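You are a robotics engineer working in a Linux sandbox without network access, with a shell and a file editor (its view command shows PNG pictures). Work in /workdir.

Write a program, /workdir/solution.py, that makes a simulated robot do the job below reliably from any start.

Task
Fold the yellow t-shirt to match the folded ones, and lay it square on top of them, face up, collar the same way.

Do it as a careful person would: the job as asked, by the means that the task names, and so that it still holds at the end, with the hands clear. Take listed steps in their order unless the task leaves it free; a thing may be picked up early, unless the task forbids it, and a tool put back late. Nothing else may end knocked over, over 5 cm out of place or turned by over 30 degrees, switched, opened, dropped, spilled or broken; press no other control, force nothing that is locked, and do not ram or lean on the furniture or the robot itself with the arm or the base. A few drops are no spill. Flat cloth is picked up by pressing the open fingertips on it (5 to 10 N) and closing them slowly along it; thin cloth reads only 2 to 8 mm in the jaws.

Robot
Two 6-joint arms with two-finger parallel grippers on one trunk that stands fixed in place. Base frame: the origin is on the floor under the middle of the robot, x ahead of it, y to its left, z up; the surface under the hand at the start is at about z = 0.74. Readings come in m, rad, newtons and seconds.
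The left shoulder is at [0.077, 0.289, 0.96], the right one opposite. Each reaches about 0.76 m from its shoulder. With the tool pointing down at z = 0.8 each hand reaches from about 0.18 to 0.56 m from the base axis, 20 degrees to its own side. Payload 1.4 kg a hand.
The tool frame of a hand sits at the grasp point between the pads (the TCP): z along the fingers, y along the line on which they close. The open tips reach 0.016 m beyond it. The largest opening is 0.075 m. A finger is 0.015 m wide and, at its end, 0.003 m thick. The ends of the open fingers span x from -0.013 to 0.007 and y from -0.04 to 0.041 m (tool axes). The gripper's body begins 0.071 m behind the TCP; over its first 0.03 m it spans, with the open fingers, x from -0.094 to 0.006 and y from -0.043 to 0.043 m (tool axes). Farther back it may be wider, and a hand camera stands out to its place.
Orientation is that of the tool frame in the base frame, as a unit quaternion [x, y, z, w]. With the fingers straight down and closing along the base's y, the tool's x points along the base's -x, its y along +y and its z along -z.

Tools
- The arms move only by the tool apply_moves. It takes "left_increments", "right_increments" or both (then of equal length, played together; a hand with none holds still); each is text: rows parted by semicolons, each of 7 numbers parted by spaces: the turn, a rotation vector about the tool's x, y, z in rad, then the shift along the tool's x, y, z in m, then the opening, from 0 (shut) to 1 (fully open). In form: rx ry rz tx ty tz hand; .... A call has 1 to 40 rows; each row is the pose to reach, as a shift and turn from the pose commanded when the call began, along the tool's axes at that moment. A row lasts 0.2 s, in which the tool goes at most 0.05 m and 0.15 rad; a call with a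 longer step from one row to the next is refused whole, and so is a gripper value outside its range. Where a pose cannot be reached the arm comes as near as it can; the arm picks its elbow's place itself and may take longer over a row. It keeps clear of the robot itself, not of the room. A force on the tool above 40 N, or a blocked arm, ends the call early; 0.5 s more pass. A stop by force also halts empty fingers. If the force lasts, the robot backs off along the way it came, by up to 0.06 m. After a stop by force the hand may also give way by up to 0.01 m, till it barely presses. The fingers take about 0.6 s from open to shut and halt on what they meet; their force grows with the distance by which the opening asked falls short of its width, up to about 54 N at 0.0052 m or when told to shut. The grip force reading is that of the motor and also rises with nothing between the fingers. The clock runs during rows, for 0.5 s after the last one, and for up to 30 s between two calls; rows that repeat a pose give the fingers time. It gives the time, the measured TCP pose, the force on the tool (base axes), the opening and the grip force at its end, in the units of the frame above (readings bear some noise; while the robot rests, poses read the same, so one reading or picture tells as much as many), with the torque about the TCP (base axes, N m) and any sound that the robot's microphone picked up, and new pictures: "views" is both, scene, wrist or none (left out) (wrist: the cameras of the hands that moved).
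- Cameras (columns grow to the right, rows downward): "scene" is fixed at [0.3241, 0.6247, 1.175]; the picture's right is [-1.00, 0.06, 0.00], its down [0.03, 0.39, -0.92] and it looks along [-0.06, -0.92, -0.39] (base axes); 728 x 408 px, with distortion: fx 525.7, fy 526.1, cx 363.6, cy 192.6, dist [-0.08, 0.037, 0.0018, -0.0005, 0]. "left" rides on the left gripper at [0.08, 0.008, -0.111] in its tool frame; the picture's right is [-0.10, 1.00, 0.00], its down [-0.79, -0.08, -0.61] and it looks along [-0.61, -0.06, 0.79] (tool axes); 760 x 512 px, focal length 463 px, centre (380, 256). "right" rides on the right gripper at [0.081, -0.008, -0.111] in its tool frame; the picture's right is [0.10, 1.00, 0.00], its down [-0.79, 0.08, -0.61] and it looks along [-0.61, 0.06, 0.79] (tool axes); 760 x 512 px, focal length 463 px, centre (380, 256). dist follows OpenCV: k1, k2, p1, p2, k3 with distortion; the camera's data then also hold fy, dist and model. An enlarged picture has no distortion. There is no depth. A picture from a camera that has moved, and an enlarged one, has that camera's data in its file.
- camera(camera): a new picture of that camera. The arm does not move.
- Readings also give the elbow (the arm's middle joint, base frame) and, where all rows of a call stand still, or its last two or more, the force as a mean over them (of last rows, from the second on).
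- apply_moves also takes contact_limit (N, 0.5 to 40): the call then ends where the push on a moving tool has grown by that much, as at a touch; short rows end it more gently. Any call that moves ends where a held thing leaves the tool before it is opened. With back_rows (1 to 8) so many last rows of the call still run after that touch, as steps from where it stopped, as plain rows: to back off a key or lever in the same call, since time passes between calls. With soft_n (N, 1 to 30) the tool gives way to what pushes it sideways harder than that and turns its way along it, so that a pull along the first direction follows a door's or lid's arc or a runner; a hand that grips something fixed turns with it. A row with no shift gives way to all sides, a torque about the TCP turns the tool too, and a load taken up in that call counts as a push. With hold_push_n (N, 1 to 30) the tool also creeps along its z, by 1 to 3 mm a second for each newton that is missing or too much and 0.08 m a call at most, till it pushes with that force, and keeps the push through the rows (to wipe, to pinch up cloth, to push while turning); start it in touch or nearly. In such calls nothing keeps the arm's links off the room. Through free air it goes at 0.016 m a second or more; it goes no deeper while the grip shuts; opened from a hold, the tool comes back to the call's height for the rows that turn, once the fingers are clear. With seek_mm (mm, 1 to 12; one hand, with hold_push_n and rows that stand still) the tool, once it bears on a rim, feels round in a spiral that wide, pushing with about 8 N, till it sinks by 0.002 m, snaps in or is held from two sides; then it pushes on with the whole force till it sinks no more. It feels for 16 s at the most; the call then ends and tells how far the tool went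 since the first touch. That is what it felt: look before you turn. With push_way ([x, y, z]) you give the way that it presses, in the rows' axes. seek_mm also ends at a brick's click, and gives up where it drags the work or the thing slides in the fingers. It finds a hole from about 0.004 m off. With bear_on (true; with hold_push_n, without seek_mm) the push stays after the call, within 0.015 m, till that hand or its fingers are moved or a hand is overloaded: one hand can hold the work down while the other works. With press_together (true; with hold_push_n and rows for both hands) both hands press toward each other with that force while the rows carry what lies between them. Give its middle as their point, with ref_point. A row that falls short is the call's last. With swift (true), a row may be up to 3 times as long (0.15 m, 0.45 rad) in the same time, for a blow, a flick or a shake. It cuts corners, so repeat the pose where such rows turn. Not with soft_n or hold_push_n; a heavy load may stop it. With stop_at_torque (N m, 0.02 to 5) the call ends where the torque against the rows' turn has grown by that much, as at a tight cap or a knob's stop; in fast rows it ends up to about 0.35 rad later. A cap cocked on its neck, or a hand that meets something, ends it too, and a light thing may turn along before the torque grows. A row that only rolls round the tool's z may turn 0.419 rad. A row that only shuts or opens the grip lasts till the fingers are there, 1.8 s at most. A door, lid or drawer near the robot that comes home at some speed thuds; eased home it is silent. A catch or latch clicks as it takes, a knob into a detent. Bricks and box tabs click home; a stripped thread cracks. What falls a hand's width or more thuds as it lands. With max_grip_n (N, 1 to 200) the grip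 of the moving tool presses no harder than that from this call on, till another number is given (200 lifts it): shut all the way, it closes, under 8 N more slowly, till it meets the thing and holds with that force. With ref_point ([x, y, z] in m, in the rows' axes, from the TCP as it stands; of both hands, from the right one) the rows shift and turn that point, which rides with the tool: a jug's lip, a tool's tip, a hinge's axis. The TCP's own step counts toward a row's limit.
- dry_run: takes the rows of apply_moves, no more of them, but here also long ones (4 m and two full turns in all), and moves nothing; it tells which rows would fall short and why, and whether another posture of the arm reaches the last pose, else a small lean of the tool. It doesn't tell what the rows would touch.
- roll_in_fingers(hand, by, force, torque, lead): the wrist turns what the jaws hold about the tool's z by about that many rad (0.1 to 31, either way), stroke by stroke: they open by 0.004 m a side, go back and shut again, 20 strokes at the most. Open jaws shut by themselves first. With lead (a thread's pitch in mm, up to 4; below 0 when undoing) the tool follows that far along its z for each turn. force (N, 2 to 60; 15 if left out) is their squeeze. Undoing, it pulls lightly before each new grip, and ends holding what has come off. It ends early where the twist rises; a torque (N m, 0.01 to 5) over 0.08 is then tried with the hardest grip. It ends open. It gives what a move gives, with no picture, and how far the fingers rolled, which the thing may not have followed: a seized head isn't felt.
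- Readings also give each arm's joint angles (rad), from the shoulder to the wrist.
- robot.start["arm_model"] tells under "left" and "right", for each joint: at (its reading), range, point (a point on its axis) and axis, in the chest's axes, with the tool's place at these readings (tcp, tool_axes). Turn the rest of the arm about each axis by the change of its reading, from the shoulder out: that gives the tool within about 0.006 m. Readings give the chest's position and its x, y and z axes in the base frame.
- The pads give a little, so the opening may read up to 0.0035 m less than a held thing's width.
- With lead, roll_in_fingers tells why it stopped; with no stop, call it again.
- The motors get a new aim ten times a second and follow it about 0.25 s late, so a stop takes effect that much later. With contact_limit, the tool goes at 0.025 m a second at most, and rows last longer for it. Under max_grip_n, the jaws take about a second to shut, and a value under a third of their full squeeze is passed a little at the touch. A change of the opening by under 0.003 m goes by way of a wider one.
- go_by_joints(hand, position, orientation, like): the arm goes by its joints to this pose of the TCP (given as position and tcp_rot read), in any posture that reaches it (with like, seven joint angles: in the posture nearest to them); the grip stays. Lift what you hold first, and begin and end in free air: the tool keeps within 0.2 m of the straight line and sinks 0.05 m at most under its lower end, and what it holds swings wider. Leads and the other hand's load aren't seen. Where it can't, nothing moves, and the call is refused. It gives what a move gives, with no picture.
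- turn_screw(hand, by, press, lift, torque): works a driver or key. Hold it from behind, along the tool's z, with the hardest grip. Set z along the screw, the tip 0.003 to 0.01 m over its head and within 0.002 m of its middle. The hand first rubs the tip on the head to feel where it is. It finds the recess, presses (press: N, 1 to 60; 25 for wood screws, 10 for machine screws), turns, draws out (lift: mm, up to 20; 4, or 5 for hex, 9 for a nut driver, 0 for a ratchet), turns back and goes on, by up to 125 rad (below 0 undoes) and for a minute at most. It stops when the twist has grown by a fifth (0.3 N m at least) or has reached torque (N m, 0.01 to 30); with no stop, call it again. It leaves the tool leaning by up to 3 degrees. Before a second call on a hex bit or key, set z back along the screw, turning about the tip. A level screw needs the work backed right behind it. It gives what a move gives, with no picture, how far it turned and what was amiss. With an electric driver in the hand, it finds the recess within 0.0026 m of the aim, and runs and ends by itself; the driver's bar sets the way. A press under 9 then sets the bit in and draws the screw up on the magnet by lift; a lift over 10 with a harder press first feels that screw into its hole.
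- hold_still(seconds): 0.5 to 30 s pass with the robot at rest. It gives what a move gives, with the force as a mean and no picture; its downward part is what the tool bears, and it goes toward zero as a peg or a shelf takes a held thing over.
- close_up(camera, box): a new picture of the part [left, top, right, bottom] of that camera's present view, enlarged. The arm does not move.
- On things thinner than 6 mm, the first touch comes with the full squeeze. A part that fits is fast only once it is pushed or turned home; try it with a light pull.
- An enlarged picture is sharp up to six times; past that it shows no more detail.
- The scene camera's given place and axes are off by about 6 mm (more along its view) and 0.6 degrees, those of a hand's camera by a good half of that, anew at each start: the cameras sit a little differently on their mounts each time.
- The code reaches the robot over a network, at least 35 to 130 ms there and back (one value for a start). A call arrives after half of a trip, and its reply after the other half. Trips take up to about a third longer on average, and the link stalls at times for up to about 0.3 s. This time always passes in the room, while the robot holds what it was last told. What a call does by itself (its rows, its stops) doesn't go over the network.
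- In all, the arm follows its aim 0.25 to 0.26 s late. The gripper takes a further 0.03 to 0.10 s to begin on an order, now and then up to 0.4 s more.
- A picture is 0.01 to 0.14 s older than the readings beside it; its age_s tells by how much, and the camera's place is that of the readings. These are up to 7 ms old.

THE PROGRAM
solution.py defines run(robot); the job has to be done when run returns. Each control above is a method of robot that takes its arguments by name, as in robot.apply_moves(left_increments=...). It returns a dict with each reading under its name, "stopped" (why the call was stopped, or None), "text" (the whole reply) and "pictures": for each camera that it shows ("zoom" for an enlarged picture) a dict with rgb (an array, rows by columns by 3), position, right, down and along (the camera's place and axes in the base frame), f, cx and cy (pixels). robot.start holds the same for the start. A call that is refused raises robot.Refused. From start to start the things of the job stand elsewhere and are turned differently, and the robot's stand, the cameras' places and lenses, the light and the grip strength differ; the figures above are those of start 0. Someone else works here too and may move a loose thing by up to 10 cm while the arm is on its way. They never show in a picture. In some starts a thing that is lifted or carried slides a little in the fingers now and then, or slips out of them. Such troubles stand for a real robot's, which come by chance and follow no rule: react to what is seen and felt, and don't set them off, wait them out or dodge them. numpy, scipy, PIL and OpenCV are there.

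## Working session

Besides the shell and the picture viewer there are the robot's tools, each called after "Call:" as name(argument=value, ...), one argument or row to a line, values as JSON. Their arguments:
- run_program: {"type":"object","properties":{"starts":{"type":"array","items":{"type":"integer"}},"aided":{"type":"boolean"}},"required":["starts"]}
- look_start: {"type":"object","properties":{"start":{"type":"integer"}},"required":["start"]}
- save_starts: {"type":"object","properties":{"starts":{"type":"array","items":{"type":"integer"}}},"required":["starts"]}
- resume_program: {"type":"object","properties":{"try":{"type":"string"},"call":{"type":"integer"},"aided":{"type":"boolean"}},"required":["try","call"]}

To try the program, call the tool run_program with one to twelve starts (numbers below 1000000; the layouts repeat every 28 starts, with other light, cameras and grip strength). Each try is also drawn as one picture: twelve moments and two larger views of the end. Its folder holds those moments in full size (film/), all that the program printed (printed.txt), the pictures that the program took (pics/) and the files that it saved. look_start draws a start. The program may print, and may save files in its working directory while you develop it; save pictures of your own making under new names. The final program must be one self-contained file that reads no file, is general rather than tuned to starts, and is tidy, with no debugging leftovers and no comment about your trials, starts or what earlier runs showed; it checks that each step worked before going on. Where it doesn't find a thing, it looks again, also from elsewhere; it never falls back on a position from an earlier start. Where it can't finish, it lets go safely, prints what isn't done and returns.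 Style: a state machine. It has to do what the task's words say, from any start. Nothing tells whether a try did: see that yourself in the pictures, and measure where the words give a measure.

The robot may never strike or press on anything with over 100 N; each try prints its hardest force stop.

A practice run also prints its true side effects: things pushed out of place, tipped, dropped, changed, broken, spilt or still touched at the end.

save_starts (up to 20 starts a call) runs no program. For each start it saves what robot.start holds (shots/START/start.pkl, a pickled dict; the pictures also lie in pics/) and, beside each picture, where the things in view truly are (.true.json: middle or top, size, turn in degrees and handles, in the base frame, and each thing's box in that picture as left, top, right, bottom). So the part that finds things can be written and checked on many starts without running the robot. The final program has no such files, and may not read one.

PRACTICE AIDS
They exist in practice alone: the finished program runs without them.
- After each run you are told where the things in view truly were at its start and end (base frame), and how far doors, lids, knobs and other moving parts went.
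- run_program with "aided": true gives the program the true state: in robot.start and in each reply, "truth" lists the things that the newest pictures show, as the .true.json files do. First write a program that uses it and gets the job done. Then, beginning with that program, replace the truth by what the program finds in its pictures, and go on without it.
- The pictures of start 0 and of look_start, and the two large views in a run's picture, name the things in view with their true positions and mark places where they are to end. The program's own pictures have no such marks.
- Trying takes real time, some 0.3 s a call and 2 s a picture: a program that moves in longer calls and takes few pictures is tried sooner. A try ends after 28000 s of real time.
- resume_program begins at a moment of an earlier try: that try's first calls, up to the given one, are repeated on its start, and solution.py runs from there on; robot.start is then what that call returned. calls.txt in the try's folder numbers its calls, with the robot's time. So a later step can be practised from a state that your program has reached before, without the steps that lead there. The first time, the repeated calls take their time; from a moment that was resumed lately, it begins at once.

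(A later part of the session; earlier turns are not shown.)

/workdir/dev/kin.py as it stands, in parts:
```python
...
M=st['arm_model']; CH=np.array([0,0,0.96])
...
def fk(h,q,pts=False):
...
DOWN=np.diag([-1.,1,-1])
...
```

View /workdir/dev/m.png

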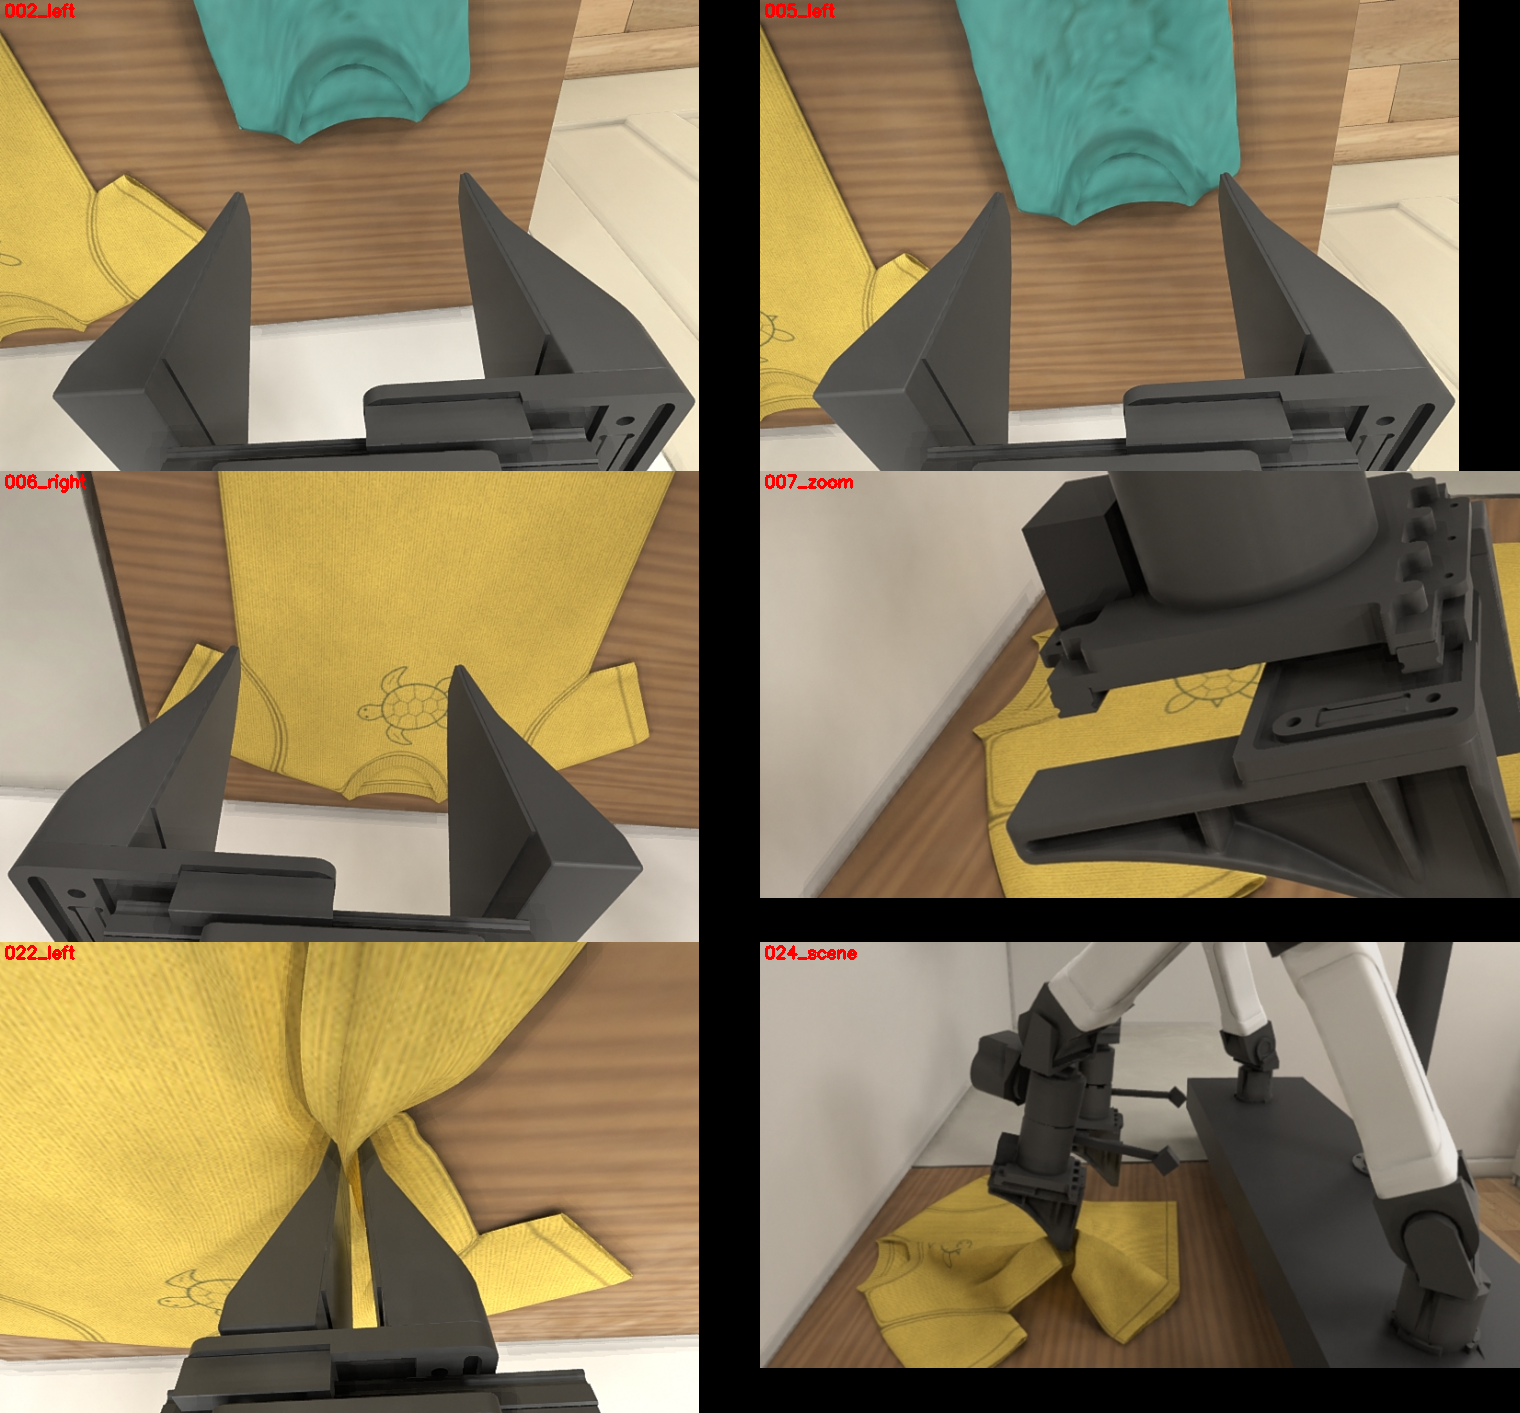

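```bash
cd /workdir; cat > dev/geo.py <<'E'
import numpy as np,cv2,pickle,json
def proj(p,X):
    X=np.asarray(X,float); d=X-np.array(p['position'])
    x=d@np.array(p['right']); y=d@np.array(p['down']); z=d@np.array(p['along'])
    z=np.where(z>1e-3,z,np.nan); x=x/z;y=y/z
    if 'dist' in p and p['dist'] is not None:
        k1,k2,p1,p2,k3=p['dist']; r2=x*x+y*y; r2=np.where(r2<1.2,r2,np.nan); g=1+k1*r2+k2*r2**2+k3*r2**3
        x,y=x*g+2*p1*x*y+p2*(r2+2*x*x),y*g+p1*(r2+2*y*y)+2*p2*x*y
    return np.stack([p['cx']+p['f']*x,p['cy']+p.get('fy',p['f'])*y],-1)
X0,X1,Y0,Y1=0.05,0.85,-0.5,0.7
def top(p,z=0.742,res=0.002):
    xs=np.arange(X1,X0,-res); ys=np.arange(Y1,Y0,-res)
    G=np.stack([*np.meshgrid(xs,ys,indexing='ij'),np.full((len(xs),len(ys)),z)],-1)
    uv=np.nan_to_num(proj(p,G),nan=-1).astype(np.float32)
    return cv2.remap(np.ascontiguousarray(p['rgb'][:,:,::-1]),uv[...,0],uv[...,1],cv2.INTER_LINEAR)
def px(P,res=0.002): return (int(round((Y1-P[1])/res)),int(round((X1-P[0])/res)))
def grid(im,res=0.002):
    for x in np.arange(0.1,0.85,0.1):
        cv2.line(im,px((x,Y0),res),px((x,Y1),res),(255,120,0),1); cv2.putText(im,'%.1f'%x,px((x,Y1),res),0,0.4,(255,255,255),1)
    for y in np.arange(-0.4,0.7,0.1):
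        cv2.line(im,px((X0,y),res),px((X1,y),res),(255,120,0),1); cv2.putText(im,'%.1f'%y,px((X1-0.025,y),res),0,0.4,(255,255,255),1)
    return im
E
cat > dev/t1.py <<'E'
from geo import *
rows=[]
for s in (0,7,9,27):
    st=pickle.load(open(f'/workdir/shots/{s}/start.pkl','rb')); tr=json.load(open(f'/workdir/shots/{s}/pics/000_left.true.json'))
    r=[]
    for c in ('scene','left','right'):
        im=grid(top(st['pictures'][c]))
        for P in tr['things'][0]['corners']: cv2.circle(im,px(P),3,(0,0,255),-1)
        r.append(im)
    rows.append(np.hstack(r))
cv2.imwrite('/workdir/dev/m.png',np.vstack(rows))
E
cd dev; python3 t1.py
```

```text
(no output)
```

View /workdir/dev/m.png

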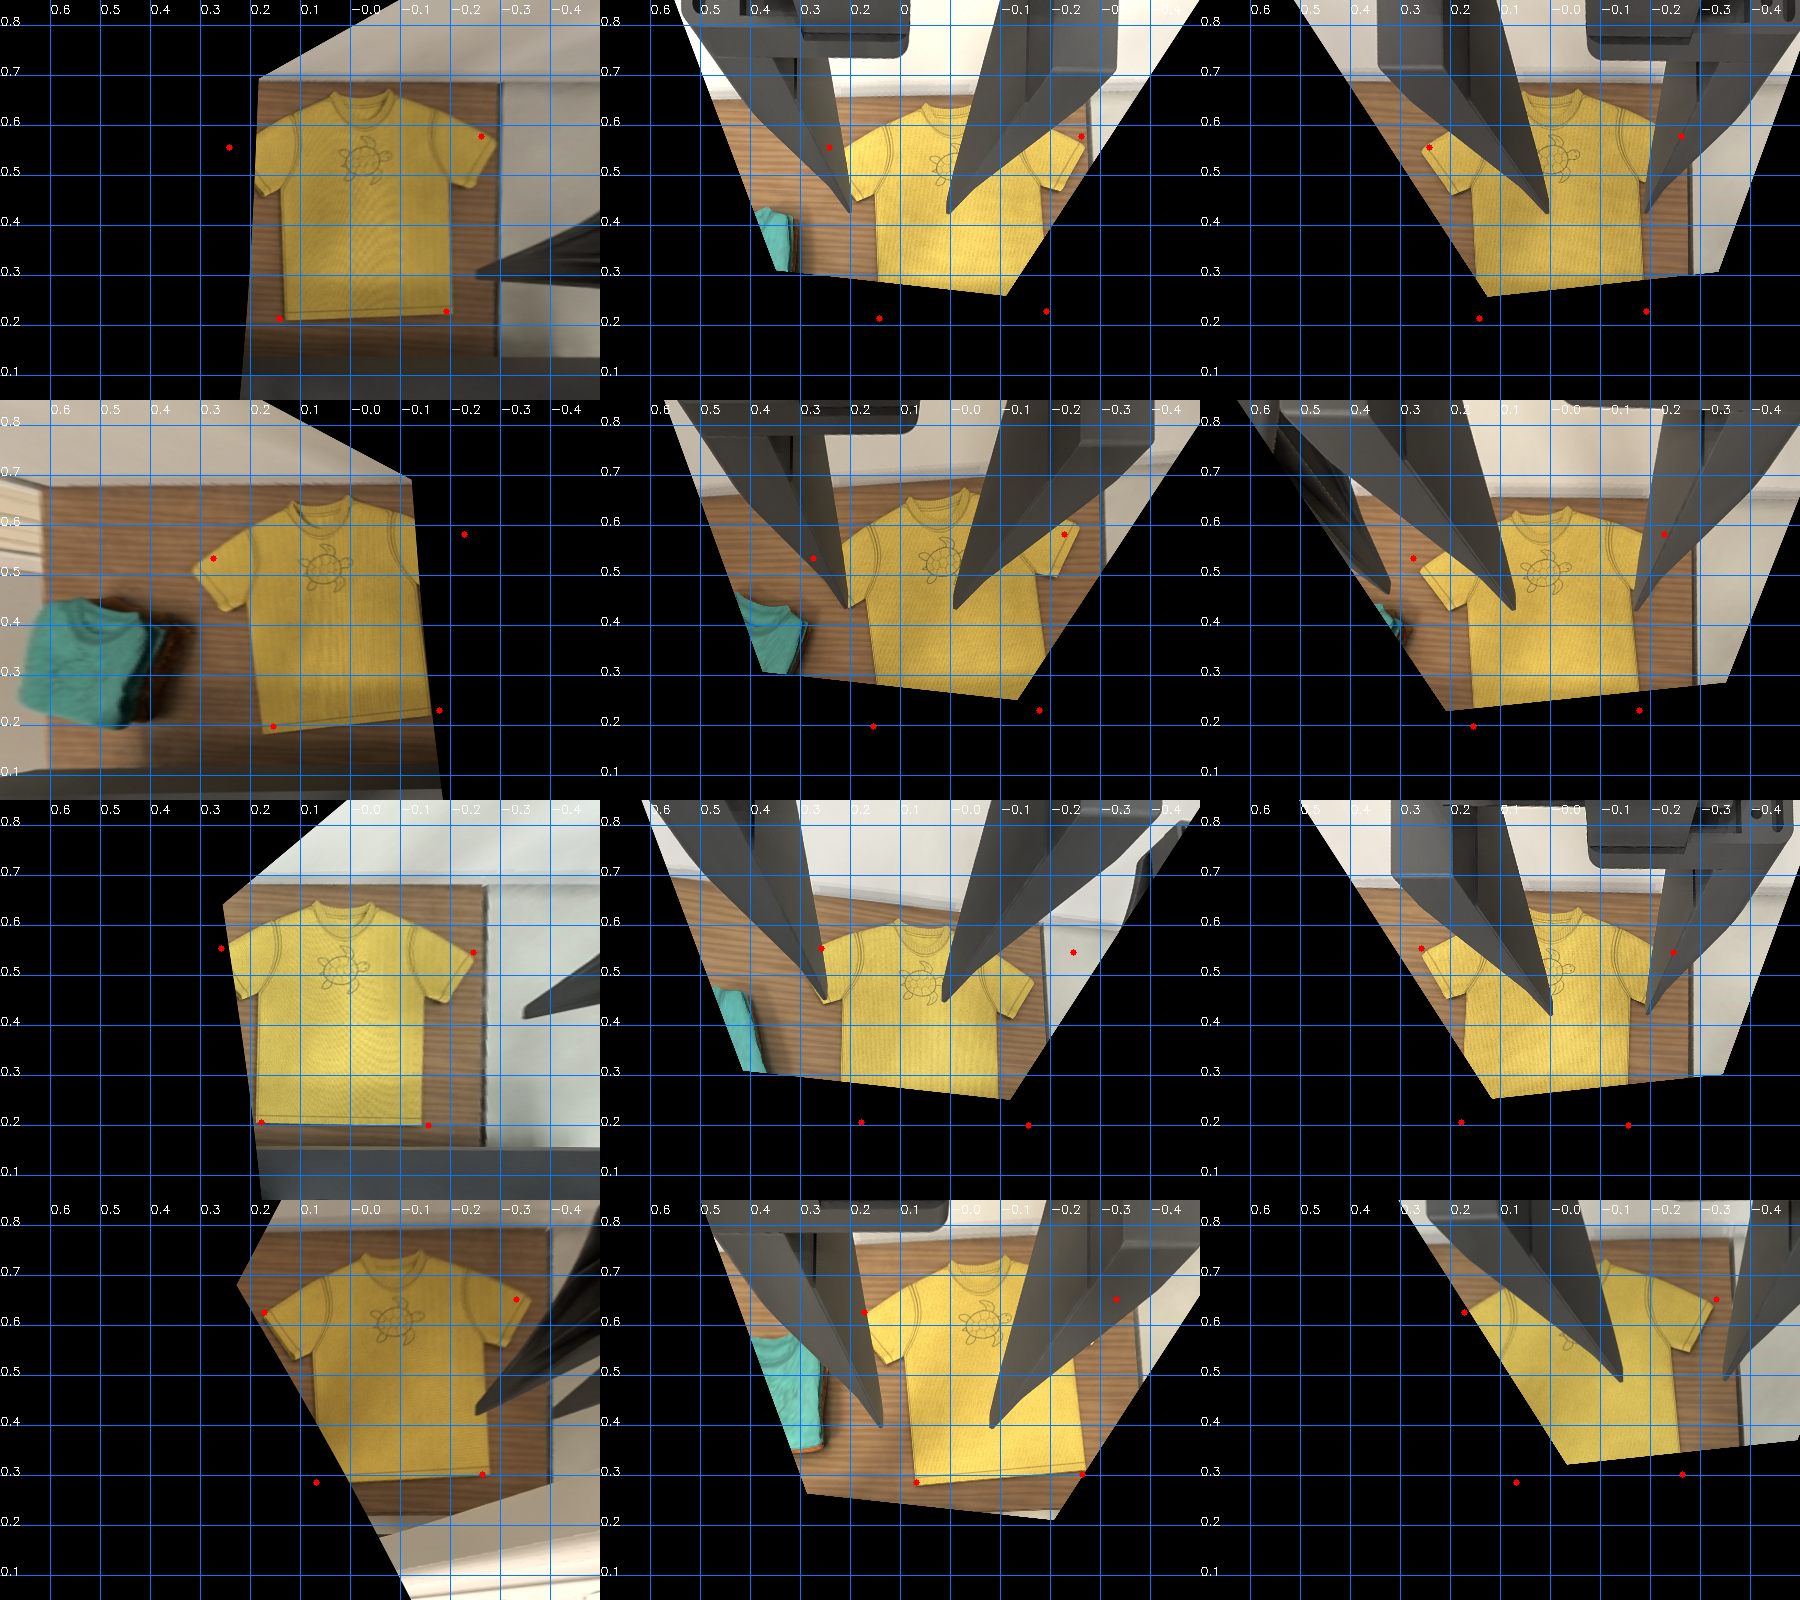

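```bash
cd /workdir/dev; cat > t2.py <<'E'
import geo
from geo import *
geo.X0,geo.X1,geo.Y0,geo.Y1=-0.2,1.0,-0.6,0.6
rows=[]
for z in (0.893,0.85):
  r=[]
  for s in (0,5,8,11):
    st=pickle.load(open(f'/workdir/shots/{s}/start.pkl','rb'))
    im=grid(top(st['pictures']['scene'],z,0.003),0.003); r.append(im)
  rows.append(np.hstack(r))
geo.X0,geo.X1,geo.Y0,geo.Y1=0.0,1.2,-3.2,-2.0
r=[]
for s in (0,2,9,27):
    st=pickle.load(open(f'/workdir/shots/{s}/start.pkl','rb'))
    im=grid(top(st['pictures']['scene'],0,0.003),0.003); r.append(im)
rows.append(np.hstack([i[:400,:400] for i in r]))
cv2.imwrite('/workdir/dev/m.png',np.vstack([r[:,:1600] for r in rows]))
E
python3 t2.py
```

```text
(no output)
```

View /workdir/dev/m.png

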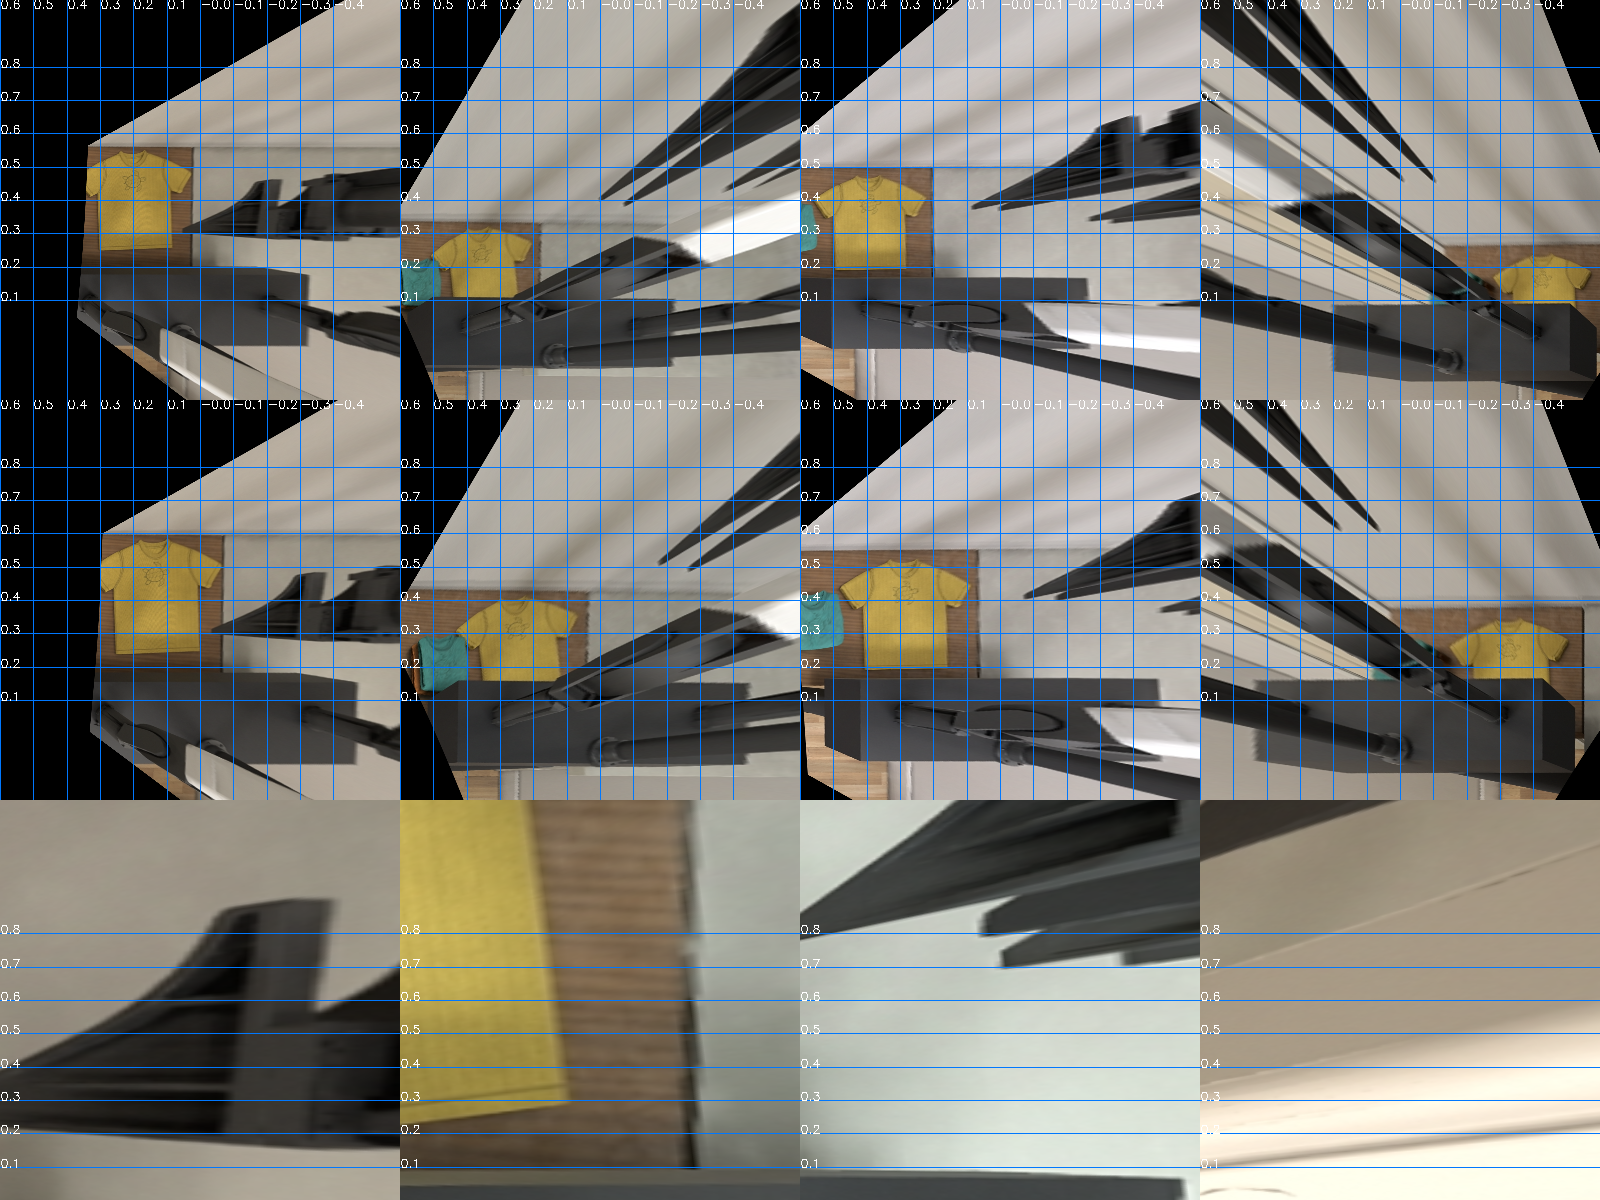

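```bash
cd /workdir/dev; cat > t3.py <<'E'
from kin import *
np.set_printoptions(precision=4,suppress=True)
def jac(h,q):
    p,R=fk(h,q); J=np.zeros((6,6))
    for i in range(6):
        d=np.array(q,float); d[i]+=1e-5; p2,R2=fk(h,d)
        J[:3,i]=(p2-p)/1e-5; J[3:,i]=Rot.from_matrix(R2@R.T).as_rotvec()/1e-5
    return J
q=[0.557,0.656,1.885,0.372,1.681,0.543]
print(fk('left',q)[0])
J=jac('left',q); tau=J.T@np.array([-5.83,1.99,9.83,0.03,-0.07,0.05])
dq=np.linalg.solve(J,np.r_[-0.0003,0.0011,-0.0328,np.radians([2.2,3.3,-0.1])])
print(tau,dq,tau/dq)
for h in M:
  p,R,P=fk(h,[0,0,np.pi/2,np.pi/2,np.pi/2,0],True); print(p,R,np.array(P))
for s in (1,4,9):
    m=pickle.load(open(f'/workdir/shots/{s}/start.pkl','rb'))['arm_model']; M.update(m)
    for h in M:
      p,R,P=fk(h,[0,0,np.pi/2,np.pi/2,np.pi/2,0],True); print(s,h,p,Rot.from_matrix(R@DOWN.T).as_rotvec(),np.array(P)[[1,2,3,4,5]].ravel())
E
python3 t3.py
```

```text
[0.3863 0.0917 0.7569]
[ 0.515  -2.4342  0.404   1.2429 -0.2088 -0.0361] [-0.0011  0.1253 -0.0648  0.0084  0.0015 -0.0032] [-485.8768  -19.4311   -6.235   148.7995 -143.918    11.1404]
[0.281  0.3    1.0437] [[-1.      0.0001  0.    ]
 [ 0.0001  1.     -0.0001]
 [-0.0001 -0.0001 -1.    ]] [[0.06   0.3    0.9191]
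 [0.0799 0.3    0.96  ]
 [0.08   0.3    1.224 ]
 [0.325  0.2999 1.284 ]
 [0.3645 0.3    1.21  ]
 [0.325  0.3    1.1747]]
[ 0.281  -0.3     1.0437] [[-1.      0.0001 -0.0001]
 [ 0.      1.     -0.    ]
 [ 0.     -0.0001 -1.    ]] [[ 0.06   -0.3     0.9191]
 [ 0.08   -0.3     0.96  ]
 [ 0.0799 -0.3     1.224 ]
 [ 0.325  -0.3     1.284 ]
 [ 0.3644 -0.3     1.21  ]
 [ 0.325  -0.3     1.1747]]
1 left [0.2809 0.3    1.0437] [-0.      0.     -0.0001] [0.08   0.3    0.96   0.0799 0.3    1.224  0.325  0.2999 1.284  0.3645
 0.3    1.2099 0.325  0.3    1.1746]
1 right [ 0.281  -0.3     1.0437] [-0.0001  0.0001  0.0001] [ 0.08   -0.3     0.96    0.08   -0.3     1.224   0.325  -0.3     1.284
  0.3646 -0.3     1.2099  0.325  -0.3     1.1747]
4 left [0.2811 0.3    1.0438] [-0.0001 -0.0002  0.0001] [0.08   0.3    0.96   0.08   0.3    1.224  0.325  0.3    1.284  0.3645
 0.3    1.21   0.325  0.3    1.1747]
4 right [ 0.2811 -0.3     1.0437] [ 0.0001 -0.0001 -0.0002] [ 0.0799 -0.3     0.96    0.08   -0.3     1.224   0.325  -0.3     1.284
  0.3645 -0.3     1.21    0.325  -0.3     1.1747]
9 left [0.281  0.3    1.0437] [ 0.     -0.0001  0.0002] [0.08   0.3    0.96   0.08   0.3    1.224  0.325  0.3    1.2841 0.3646
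 0.3    1.21   0.325  0.3    1.1748]
9 right [ 0.281  -0.3     1.0437] [ 0.     -0.0001  0.0001] [ 0.08   -0.3     0.96    0.08   -0.3     1.224   0.325  -0.3     1.284
  0.3645 -0.3     1.2101  0.325  -0.3     1.1747]
```

```bash
cd /workdir; cat > dev/lib1.py <<'E'
import numpy as np, cv2, time, pickle, os
from scipy.spatial.transform import Rotation as Rot
np.set_printoptions(precision=4,suppress=True,linewidth=160)
DOWN=np.diag([-1.,1,-1])
BASE={'left':np.array([0.06,0.3,0.96]),'right':np.array([0.06,-0.3,0.96])}
SG={'left':1,'right':-1}
LO=np.array([-2.583,-1.536,0.035,-1.536,0.035,-2.059]); HI=np.array([3.019,2.059,3.054,1.536,3.107,2.059])
L1,L2,A2=0.264,np.hypot(0.245,0.06),np.arctan2(0.245,0.06)
def rx(a): c,s=np.cos(a),np.sin(a); return np.array([[1,0,0],[0,c,-s],[0,s,c]])
def ry(a): c,s=np.cos(a),np.sin(a); return np.array([[c,0,s],[0,1,0],[-s,0,c]])
def rz(a): c,s=np.cos(a),np.sin(a); return np.array([[c,-s,0],[s,c,0],[0,0,1]])
def fk(h,q,full=False):
    s=SG[h]; R=rz(-s*q[0]); P=[BASE[h]]; A=[np.array([0,0,-s*1.])]
    p=BASE[h]+R@[0.02,0,0]; P.append(p); A.append(R[:,1]); R=R@ry(q[1])
    p=p+R@[0,0,L1]; P.append(p); A.append(R[:,1]); R=R@ry(q[2]-np.pi/2)
    p=p+R@[0.245,0,0.06]; P.append(p); A.append(R[:,1]); R=R@ry(q[3]-np.pi/2)
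    p=p+R@[0,0,-0.074]; P.append(p); A.append(s*R[:,0]); R=R@rx(s*(q[4]-np.pi/2))
    P.append(p); A.append(s*R[:,2]); R=R@rz(s*q[5])@DOWN
    p=p+R@[0.044,0,0.1663]
    if full:
        A=np.array(A); P=np.array(P)
        return p,R,np.vstack([np.cross(A,p-P).T,A.T]),P
    return p,R
def ik(h,p,R):
    s=SG[h]; W=p-R@[0.044,0,0.1663]-BASE[h]; phi=np.arctan2(W[1],W[0])
    M=rz(-phi)@R@DOWN
    b=np.arcsin(-M[1,2]); a=np.arctan2(M[0,2],M[2,2]); c=np.arctan2(M[1,0],M[1,1])
    r=np.hypot(W[0],W[1])-0.02+0.074*np.sin(a); z=W[2]+0.074*np.cos(a); d=np.hypot(r,z)
    ce=(d*d-L1*L1-L2*L2)/(2*L1*L2); e=np.arccos(np.clip(ce,-1,1))
    q2=np.arctan2(r,z)-np.arctan2(L2*np.sin(e),L1+L2*np.cos(e)); q3=e-A2+np.pi/2
    q=np.array([-s*phi,q2,q3,a-q2-q3+np.pi,s*b+np.pi/2,s*c])
    return q,min((L1+L2-d)*10,(q-LO).min(),(HI-q).min())
def ori(yaw=0,tilt=0,az=None,roll=0):
    if az is None: return rz(np.radians(yaw))@rx(np.radians(roll))@ry(-np.radians(tilt))@DOWN
    a=np.radians(az)
    return Rot.from_rotvec(np.radians(tilt)*np.array([np.sin(a),-np.cos(a),0])).as_matrix()@rz(np.radians(yaw))@DOWN
LOG=[]
class Bot:
    def __init__(s,robot):
        s.r=robot; s.last=robot.start; s.cmd={}; s.grip={}; s.n=0
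        for h in BASE:
            s.cmd[h]=s.pose(h); s.grip[h]=1.0 if s.last[h+'_gripper_width']>0.07 else (0.0 if s.last[h+'_grasp_force']>5 else s.last[h+'_gripper_width']/0.075)
    def pose(s,h):
        return np.array(s.last[h+'_position'],float),Rot.from_quat(s.last[h+'_tcp_rot']).as_matrix()
    def q(s,h): return np.array(s.last[h+'_joint angles'])[[0,1,3,4,5,6]]
    def sync(s,h): s.cmd[h]=s.pose(h)
    def rows(s,h,pts):
        p0,R0=s.cmd[h]; out=[]
        for p,R,g in pts:
            q,m=ik(h,p,R)
            if m<0.03: print('  !! margin',h,p,q,m)
            rv=Rot.from_matrix(R0.T@R).as_rotvec(); t=R0.T@(p-p0)
            out.append(' '.join('%.5f'%v for v in (*rv,*t,g)))
        return '; '.join(out)
    def play(s,paths,tag='',**kw):
        n=max(len(v) for v in paths.values())
        paths={h:list(v)+[v[-1]]*(n-len(v)) for h,v in paths.items()}
        for k in range(0,n,40):
            t0=time.time()
            a={h+'_increments':s.rows(h,v[k:k+40]) for h,v in paths.items()}
            kk=dict(kw)
            if k+40<n: kk.pop('views',None)
            s.last=s.r.apply_moves(**a,**kk)
            for h,v in paths.items():
                p,R,g=v[min(k+39,n-1)]; s.cmd[h]=(p,R); s.grip[h]=g
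            s.report(tag,paths,time.time()-t0)
            if s.last['stopped']: break
        return s.last
    def report(s,tag,hs,dt=0):
        L=s.last
        print('[%s] t=%.1f real=%.1f stop=%s'%(tag,L['t'],dt,L['stopped']))
        for l in L['text'].split('\n'):
            if not l.startswith(('t:','left_','right_','chest','left joints','right joints')): print('    TEXT',l[:300])
        for h in hs:
            p,R=s.pose(h); pc,Rc=s.cmd[h]
            print('    %s p=%s err=%s rerr=%s F=%s w=%.4f gf=%.1f'%(h[0],p,(p-pc)*1000,np.degrees(Rot.from_matrix(R@Rc.T).as_rotvec()).round(1),L[h+'_force'],L[h+'_gripper_width'],L[h+'_grasp_force']))
            LOG.append((tag,h,ik(h,pc,Rc)[0],s.q(h),p,R,L.get(h+'_mean force',L[h+'_force']),L[h+'_ft_torque']))
        pickle.dump(LOG,open('log.pkl','wb'))
    def go(s,tag='',step=0.04,turn=0.12,hold=0,kw={},**tg):
        tg={h:(v if isinstance(v,list) else [v]) for h,v in tg.items()}
        cur={h:(*s.cmd[h],s.grip[h]) for h in tg}; paths={h:[] for h in tg}
        for i in range(max(len(v) for v in tg.values())):
            nx={}
            for h,v in tg.items():
                p,R,g=v[min(i,len(v)-1)]
                nx[h]=(cur[h][0] if p is None else np.array(p,float),cur[h][1] if R is None else R,cur[h][2] if g is None else g)
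            n=max(1,max(int(np.ceil(max(np.linalg.norm(nx[h][0]-cur[h][0])/step,Rot.from_matrix(nx[h][1]@cur[h][1].T).magnitude()/turn))) for h in tg))
            for h in tg:
                rv=Rot.from_matrix(nx[h][1]@cur[h][1].T).as_rotvec()
                for k in range(1,n+1):
                    f=k/n
                    paths[h].append((cur[h][0]*(1-f)+nx[h][0]*f,Rot.from_rotvec(rv*f).as_matrix()@cur[h][1],nx[h][2]))
            cur=nx
        for h in tg: paths[h]+=[paths[h][-1]]*hold
        return s.play(paths,tag,**kw)
    def pic(s,c,name=None):
        r=s.r.camera(camera=c); p=r['pictures'][c]
        s.n+=1
        pickle.dump((p,{k:v for k,v in r.items() if k!='pictures'},{k:v for k,v in s.last.items() if k!='pictures'}),open('p%02d_%s_%s.pkl'%(s.n,c,name or ''),'wb'))
        return p
E
cat > dev/e2.py <<'E'
def run(robot):
    b=Bot(robot)
    T=robot.start['truth']; T=T['things'] if isinstance(T,dict) else T
    sh=[t for t in T if 'yellow' in t['name']][0]; C=np.array(sh['corners']); y0=C[:2,1].mean()
    for h in BASE: print(h,ik(h,*b.pose(h))[0]-b.q(h))
    V=[((0.30,0.11,1.0),0,0),((0.24,0.11,0.95),0,0),((0.24,0.18,0.95),-25,0),((0.24,0.11,0.87),0,0),((0.36,0.11,0.87),0,0),((0.45,0.15,0.87),-20,20),((0.55,0.15,0.85),-20,35),((0.33,0.26,0.93),-70,0),((0.30,0.13,0.93),25,0),((0.35,0.13,1.1),-20,30)]
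    for p,yaw,tilt in V:
        b.go('view',left=((p[0],p[1]+y0,p[2]),ori(yaw,tilt),1),right=((p[0],y0-p[1],p[2]),ori(-yaw,tilt),1),hold=1)
        b.pic('left'); b.pic('right')
    pl=np.array([0.28,C[0,1]+0.065,0]); pr=np.array([0.32,C[1,1]-0.06,0])
    b.go('over',left=[(pl+[0,0,0.95],ori(),0.3),(pl+[0,0,0.79],ori(),0.3)],right=[(pr+[0,0,0.95],ori(),0.3),(pr+[0,0,0.79],ori(),0.3)],hold=2)
    for z in (0.77,0.76,0.75,0.74,0.73,0.72,0.73,0.745,0.76,0.79):
        b.go('z%.3f'%z,left=(pl+[0,0,z],None,None),right=(pr+[0,0,z],None,None),hold=2,step=0.01)
        if z in (0.76,0.72): b.pic('left'); b.pic('right')
    for d in ([0.01,0,0],[0.02,0,0],[0.01,0,0],[0,0,0],[0,0.01,0],[0,0.02,0],[0,0.01,0],[0,0,0]):
        b.go('d',left=(pl+[0,0,0.79]+d,None,None),right=(pr+[0,0,0.79]+d,None,None),hold=2,step=0.01)
E
cat dev/lib1.py dev/e2.py > solution.py
```

```text
(no output)
```

Call:
run_program(
  starts=[0,9,27],
  aided=true,
)

```text
start 0: the program ran to its end; ended at 53 s after 55 calls; force stops 0; side effects: none; picture: runs/005_start0/film.png
truly, at the start (base frame, m): yellow t-shirt middle [0.452, -0.015, 0.742]; folded teal t-shirt middle [0.319, 0.391, 0.771], turned -85.0 degrees; folded orange t-shirt middle [0.331, 0.399, 0.75], turned -88.0 degrees
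truly, at the end (base frame, m): yellow t-shirt middle [0.452, -0.015, 0.742]; folded teal t-shirt middle [0.319, 0.391, 0.771], turned -85.0 degrees; folded orange t-shirt middle [0.331, 0.399, 0.75], turned -88.0 degrees
one
    l p=[0.2827 0.2062 0.7566] err=[ 2.7 -0.8 -3.4] rerr=[-0.5  0.  -0.7] F=[4.9, -0.4, -3.5] w=0.0220 gf=0.1
    r p=[ 0.3239 -0.2511  0.756 ] err=[ 3.9 -0.1 -4. ] rerr=[ 0.  -0.2  0.7] F=[6.8, 0.0, -3.8] w=0.0228 gf=0.1
[z0.790] t=41.4 real=1.3 stop=None
    l p=[0.2734 0.2095 0.7816] err=[-6.6  2.5 -8.4] rerr=[-0.1  1.3 -0.6] F=[0.5, 1.2, -3.6] w=0.0220 gf=0.1
    r p=[ 0.3144 -0.2528  0.7822] err=[-5.6 -1.8 -7.8] rerr=[-0.2  1.   0.6] F=[0.8, -0.2, -3.5] w=0.0228 gf=0.1
[d] t=42.9 real=1.6 stop=None
    l p=[0.287  0.2061 0.7873] err=[-3.  -0.9 -2.7] rerr=[-0.6 -0.1 -0.5] F=[-4.0, 0.6, 0.2] w=0.0220 gf=0.0
    r p=[ 0.3271 -0.2515  0.7884] err=[-2.9 -0.5 -1.6] rerr=[ 0.  -0.3  0.5] F=[-4.5, -1.2, -0.7] w=0.0228 gf=0.0
[d] t=44.3 real=0.9 stop=None
    l p=[0.2975 0.2028 0.7902] err=[-2.5 -4.2  0.2] rerr=[-0.7 -0.7 -0.3] F=[-6.8, 0.6, 0.5] w=0.0220 gf=0.1
    r p=[ 0.339  -0.25    0.7917] err=[-1.   1.   1.7] rerr=[ 0.1 -1.   0.5] F=[-6.9, 0.1, 0.7] w=0.0228 gf=0.0
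[d] t=45.8 real=1.0 stop=None
    l p=[0.2922 0.2044 0.7886] err=[ 2.2 -2.6 -1.4] rerr=[-0.5  0.  -0.5] F=[3.8, -1.8, -1.6] w=0.0220 gf=0.0
    r p=[ 0.3329 -0.2504  0.7897] err=[ 2.9  0.6 -0.3] rerr=[ 0.  -0.2  0.6] F=[3.8, 0.9, -0.5] w=0.0228 gf=0.1
[d] t=47.2 real=0.9 stop=None
    l p=[0.279  0.2075 0.7872] err=[-1.   0.5 -2.8] rerr=[-0.2  1.1 -0.5] F=[6.0, -0.4, -2.0] w=0.0220 gf=0.0
    r p=[ 0.3182 -0.2521  0.7873] err=[-1.8 -1.1 -2.7] rerr=[-0.2  1.3  0.6] F=[5.0, 0.5, -1.6] w=0.0228 gf=0.2
[d] t=48.7 real=1.7 stop=None
    l p=[0.2771 0.214  0.7864] err=[-2.9 -3.  -3.6] rerr=[-0.1  1.3  0.1] F=[5.2, -3.1, -2.1] w=0.0220 gf=0.1
    r p=[ 0.3175 -0.2442  0.787 ] err=[-2.5 -3.2 -3. ] rerr=[-0.2  1.1  0.2] F=[3.6, -1.0, -2.3] w=0.0228 gf=0.1
[d] t=49.9 real=0.9 stop=None
    l p=[0.2778 0.2235 0.787 ] err=[-2.2 -3.5 -3. ] rerr=[-0.1  1.3  0.1] F=[4.0, -4.0, -2.2] w=0.0220 gf=0.0
    r p=[ 0.3151 -0.2333  0.7872] err=[-4.9 -2.3 -2.8] rerr=[-0.2  1.1  0.3] F=[2.1, -0.8, -1.6] w=0.0228 gf=0.1
[d] t=51.2 real=0.8 stop=None
    l p=[0.2766 0.22   0.787 ] err=[-3.4  3.  -3. ] rerr=[-0.1  1.3 -0.5] F=[3.6, 1.2, -1.6] w=0.0220 gf=0.0
    r p=[ 0.3166 -0.2383  0.7871] err=[-3.4  2.7 -2.9] rerr=[-0.2  1.  -0.2] F=[3.1, 1.6, -0.9] w=0.0228 gf=0.1
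[d] t=52.6 real=1.4 stop=None
    l p=[0.2738 0.2109 0.7872] err=[-6.2  3.9 -2.8] rerr=[-0.1  1.3 -0.5] F=[-1.5, 2.0, -1.0] w=0.0220 gf=0.0
    r p=[ 0.3183 -0.2484  0.787 ] err=[-1.7  2.6 -3. ] rerr=[-0.2  1.  -0.2] F=[5.3, 2.4, -2.6] w=0.0228 gf=0.1

start 9: the program ran to its end; ended at 48 s after 55 calls; force stops 1, the hardest at 43 N; side effects: none; picture: runs/005_start9/film.png
truly, at the start (base frame, m): yellow t-shirt middle [0.434, 0.008, 0.742]; folded teal t-shirt middle [0.337, 0.401, 0.771], turned -71.0 degrees; folded orange t-shirt middle [0.345, 0.411, 0.75], turned -73.0 degrees
truly, at the end (base frame, m): yellow t-shirt middle [0.434, 0.008, 0.742]; folded teal t-shirt middle [0.337, 0.401, 0.771], turned -71.0 degrees; folded orange t-shirt middle [0.345, 0.411, 0.75], turned -73.0 degrees
f=0.0
    r p=[ 0.3179 -0.2147  0.8147] err=[-2.1  0.3 24.7] rerr=[-0.3  1.3  0.8] F=[-0.6, 0.5, -4.9] w=0.0227 gf=0.0
[d] t=38.5 real=1.3 stop=None
    TEXT stops so far: 1, the hardest at 43 N
    l p=[0.2899 0.2419 0.8236] err=[-0.1 -1.1 33.6] rerr=[ 0.8  0.5 -0.5] F=[-6.4, -0.5, -0.6] w=0.0222 gf=0.1
    r p=[ 0.3315 -0.2116  0.8229] err=[ 1.5  3.4 32.9] rerr=[ 0.1 -0.3  0.7] F=[-5.1, -1.0, 0.1] w=0.0227 gf=0.2
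[d] t=39.9 real=0.8 stop=None
    TEXT stops so far: 1, the hardest at 43 N
    l p=[0.3    0.2402 0.8235] err=[-0.  -2.8 33.5] rerr=[ 0.8  0.3 -0.2] F=[-5.9, 0.1, -0.3] w=0.0222 gf=0.0
    r p=[ 0.342  -0.2101  0.8253] err=[ 2.   4.9 35.3] rerr=[ 0.3 -0.9  0.6] F=[-6.8, -0.3, 1.1] w=0.0227 gf=0.0
[d] t=41.2 real=1.0 stop=None
    TEXT stops so far: 1, the hardest at 43 N
    l p=[0.2973 0.2407 0.8217] err=[ 7.3 -2.3 31.7] rerr=[ 0.8  0.6 -0.2] F=[5.9, -1.2, -0.2] w=0.0222 gf=0.0
    r p=[ 0.3366 -0.2111  0.8228] err=[ 6.6  3.9 32.8] rerr=[ 0.1 -0.2  0.6] F=[4.2, 1.8, -0.3] w=0.0227 gf=0.0
[d] t=42.6 real=0.8 stop=None
    TEXT stops so far: 1, the hardest at 43 N
    l p=[0.2851 0.2432 0.8206] err=[ 5.1  0.2 30.6] rerr=[ 1.   1.4 -0.5] F=[6.4, -1.9, -1.5] w=0.0222 gf=0.0
    r p=[ 0.3245 -0.2135  0.8207] err=[ 4.5  1.5 30.7] rerr=[-0.2  0.8  0.8] F=[6.2, 1.7, -1.2] w=0.0227 gf=0.0
[d] t=44.0 real=1.6 stop=None
    TEXT stops so far: 1, the hardest at 43 N
    l p=[0.2856 0.2501 0.8218] err=[ 5.6 -2.9 31.8] rerr=[1.  1.1 0.2] F=[5.4, -1.8, -1.1] w=0.0222 gf=0.1
    r p=[ 0.3226 -0.2065  0.8208] err=[ 2.6 -1.5 30.8] rerr=[-0.2  0.8  0.7] F=[3.5, -1.2, -1.0] w=0.0227 gf=0.1
[d] t=45.3 real=0.9 stop=None
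    TEXT stops so far: 1, the hardest at 43 N
    l p=[0.2856 0.2599 0.8222] err=[ 5.6 -3.1 32.2] rerr=[1.  1.1 0.2] F=[4.9, -2.3, -0.9] w=0.0222 gf=0.1
    r p=[ 0.3201 -0.1979  0.821 ] err=[ 0.1 -2.9 31. ] rerr=[-0.2  0.8  0.8] F=[1.0, -1.8, -0.8] w=0.0227 gf=0.0
[d] t=46.7 real=1.1 stop=None
    TEXT stops so far: 1, the hardest at 43 N
    l p=[0.2844 0.2547 0.8221] err=[ 4.4  1.7 32.1] rerr=[ 0.9  1.3 -0.9] F=[3.6, 0.8, -0.4] w=0.0222 gf=0.1
    r p=[ 0.3208 -0.2     0.8208] err=[ 0.8  5.  30.8] rerr=[-0.2  0.8  0.6] F=[2.5, 2.8, -1.1] w=0.0227 gf=0.0
[d] t=48.0 real=0.8 stop=None
    TEXT stops so far: 1, the hardest at 43 N
    l p=[0.2822 0.2452 0.8224] err=[ 2.2  2.2 32.4] rerr=[ 1.   1.3 -0.9] F=[1.4, 1.1, -0.8] w=0.0222 gf=0.0
    r p=[ 0.3226 -0.2107  0.8201] err=[ 2.6  4.3 30.1] rerr=[-0.2  0.9  0.6] F=[5.3, 3.1, -1.9] w=0.0227 gf=0.1

start 27: the program ran to its end; ended at 50 s after 55 calls; force stops 0; side effects: none; picture: runs/005_start27/film.png
truly, at the start (base frame, m): yellow t-shirt middle [0.524, -0.087, 0.742]; folded teal t-shirt middle [0.465, 0.321, 0.771], turned -89.0 degrees; folded orange t-shirt middle [0.475, 0.324, 0.75], turned -92.0 degrees
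truly, at the end (base frame, m): yellow t-shirt middle [0.524, -0.087, 0.742]; folded teal t-shirt middle [0.465, 0.321, 0.771], turned -89.0 degrees; folded orange t-shirt middle [0.475, 0.324, 0.75], turned -92.0 degrees
37.3 real=1.8 stop=None
    l p=[0.2835 0.1319 0.7566] err=[ 3.5 -1.1 -3.4] rerr=[-0.6  0.1 -0.3] F=[5.6, -2.4, -1.7] w=0.0219 gf=0.0
    r p=[ 0.3232 -0.3209  0.756 ] err=[ 3.2  3.1 -4. ] rerr=[ 0.6 -0.3  0.3] F=[5.6, -0.1, -2.7] w=0.0228 gf=0.1
[z0.790] t=39.3 real=1.3 stop=None
    l p=[0.2761 0.1366 0.7832] err=[-3.9  3.6 -6.8] rerr=[ 0.1  1.  -0.1] F=[2.1, 0.1, -3.7] w=0.0219 gf=0.0
    r p=[ 0.3116 -0.3201  0.7807] err=[-8.4  3.9 -9.3] rerr=[0.8 1.5 0.3] F=[-0.7, 0.3, -5.4] w=0.0228 gf=0.0
[d] t=40.7 real=0.9 stop=None
    l p=[0.2849 0.1332 0.7874] err=[-5.1  0.2 -2.6] rerr=[-0.3  0.2  0.1] F=[-3.6, 1.5, -1.3] w=0.0219 gf=0.1
    r p=[ 0.3267 -0.3213  0.7878] err=[-3.3  2.7 -2.2] rerr=[0.7 0.  0.3] F=[-4.2, 2.0, -0.2] w=0.0228 gf=0.1
[d] t=42.1 real=0.8 stop=None
    l p=[0.296  0.1302 0.792 ] err=[-4.  -2.8  2. ] rerr=[-0.8 -0.5  0.2] F=[-6.2, 2.2, 1.8] w=0.0219 gf=0.2
    r p=[ 0.3387 -0.3222  0.7913] err=[-1.3  1.8  1.3] rerr=[ 0.6 -0.9  0.3] F=[-5.7, 0.5, 1.4] w=0.0228 gf=0.2
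[d] t=43.5 real=1.6 stop=None
    l p=[0.2924 0.1302 0.7913] err=[ 2.4 -2.8  1.3] rerr=[-0.6 -0.1  0. ] F=[3.5, -2.0, -0.2] w=0.0219 gf=0.1
    r p=[ 0.3328 -0.3219  0.7892] err=[ 2.8  2.1 -0.8] rerr=[ 0.6 -0.2  0.3] F=[3.1, 0.5, -0.3] w=0.0228 gf=0.0
[d] t=44.9 real=0.8 stop=None
    l p=[0.2779 0.1346 0.7865] err=[-2.1  1.6 -3.5] rerr=[ 0.3  1.4 -0.1] F=[6.5, -1.9, -3.0] w=0.0219 gf=0.0
    r p=[ 0.3181 -0.3208  0.7855] err=[-1.9  3.2 -4.5] rerr=[0.8 1.5 0.3] F=[6.7, 0.3, -2.1] w=0.0228 gf=0.0
[d] t=46.3 real=0.8 stop=None
    l p=[0.2757 0.1397 0.786 ] err=[-4.3 -3.3 -4. ] rerr=[0.2 1.1 0.2] F=[4.1, -5.1, -2.1] w=0.0219 gf=0.0
    r p=[ 0.3191 -0.3138  0.7865] err=[-0.9  0.2 -3.5] rerr=[0.7 1.3 0.2] F=[6.4, -0.9, -2.5] w=0.0228 gf=0.0
[d] t=47.6 real=1.1 stop=None
    l p=[0.2765 0.1495 0.7871] err=[-3.5 -3.5 -2.9] rerr=[0.2 1.1 0.2] F=[4.4, -4.2, -2.6] w=0.0219 gf=0.1
    r p=[ 0.3174 -0.3043  0.7856] err=[-2.6 -0.3 -4.4] rerr=[0.7 1.5 0.2] F=[6.5, -2.4, -1.9] w=0.0228 gf=0.1
[d] t=49.0 real=1.8 stop=None
    l p=[0.2752 0.1478 0.7871] err=[-4.8  4.8 -2.9] rerr=[ 0.2  1.1 -0.1] F=[0.6, 1.9, -0.6] w=0.0219 gf=0.1
    r p=[ 0.3176 -0.3099  0.7855] err=[-2.4  4.1 -4.5] rerr=[ 0.7  1.4 -0.5] F=[6.1, 0.4, -2.4] w=0.0228 gf=0.1
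[d] t=50.4 real=1.4 stop=None
    l p=[0.2759 0.1382 0.7891] err=[-4.1  5.2 -0.9] rerr=[-0.2  0.5 -0.1] F=[-3.3, 3.4, -0.1] w=0.0219 gf=0.0
    r p=[ 0.3168 -0.3189  0.7854] err=[-3.2  5.1 -4.6] rerr=[ 0.7  1.3 -0.5] F=[4.9, 0.3, -2.3] w=0.0228 gf=0.1
```

```bash
cd /workdir; ls runs; ls -l --time-style=full-iso runs/*/printed.txt runs/*/solution.py runs/*/p01*
```

```text
002_start1
004_start0
005_start0
005_start27
005_start9
-rw-r--r-- 1 agent agent 1170981 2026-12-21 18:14:36.259294741 +0000 runs/004_start0/p01_left_.pkl
-rw-r--r-- 1 agent agent    6170 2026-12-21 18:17:15.227121061 +0000 runs/004_start0/printed.txt
-rw-r--r-- 1 agent agent    4986 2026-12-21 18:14:29.496841624 +0000 runs/004_start0/solution.py
-rw-r--r-- 1 agent agent 1170940 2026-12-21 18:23:19.375133611 +0000 runs/005_start0/p01_left_.pkl
-rw-r--r-- 1 agent agent    7465 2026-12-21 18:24:35.163136223 +0000 runs/005_start0/printed.txt
-rw-r--r-- 1 agent agent    6897 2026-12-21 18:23:14.530602444 +0000 runs/005_start0/solution.py
-rw-r--r-- 1 agent agent 1170939 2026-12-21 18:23:22.039133703 +0000 runs/005_start27/p01_left_.pkl
-rw-r--r-- 1 agent agent    7639 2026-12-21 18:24:36.119136256 +0000 runs/005_start27/printed.txt
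-rw-r--r-- 1 agent agent    6897 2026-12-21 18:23:16.979000047 +0000 runs/005_start27/solution.py
-rw-r--r-- 1 agent agent 1170943 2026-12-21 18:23:21.991133701 +0000 runs/005_start9/p01_left_.pkl
-rw-r--r-- 1 agent agent    8383 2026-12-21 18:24:31.751136106 +0000 runs/005_start9/printed.txt
-rw-r--r-- 1 agent agent    6897 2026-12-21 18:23:17.158652112 +0000 runs/005_start9/solution.py
```

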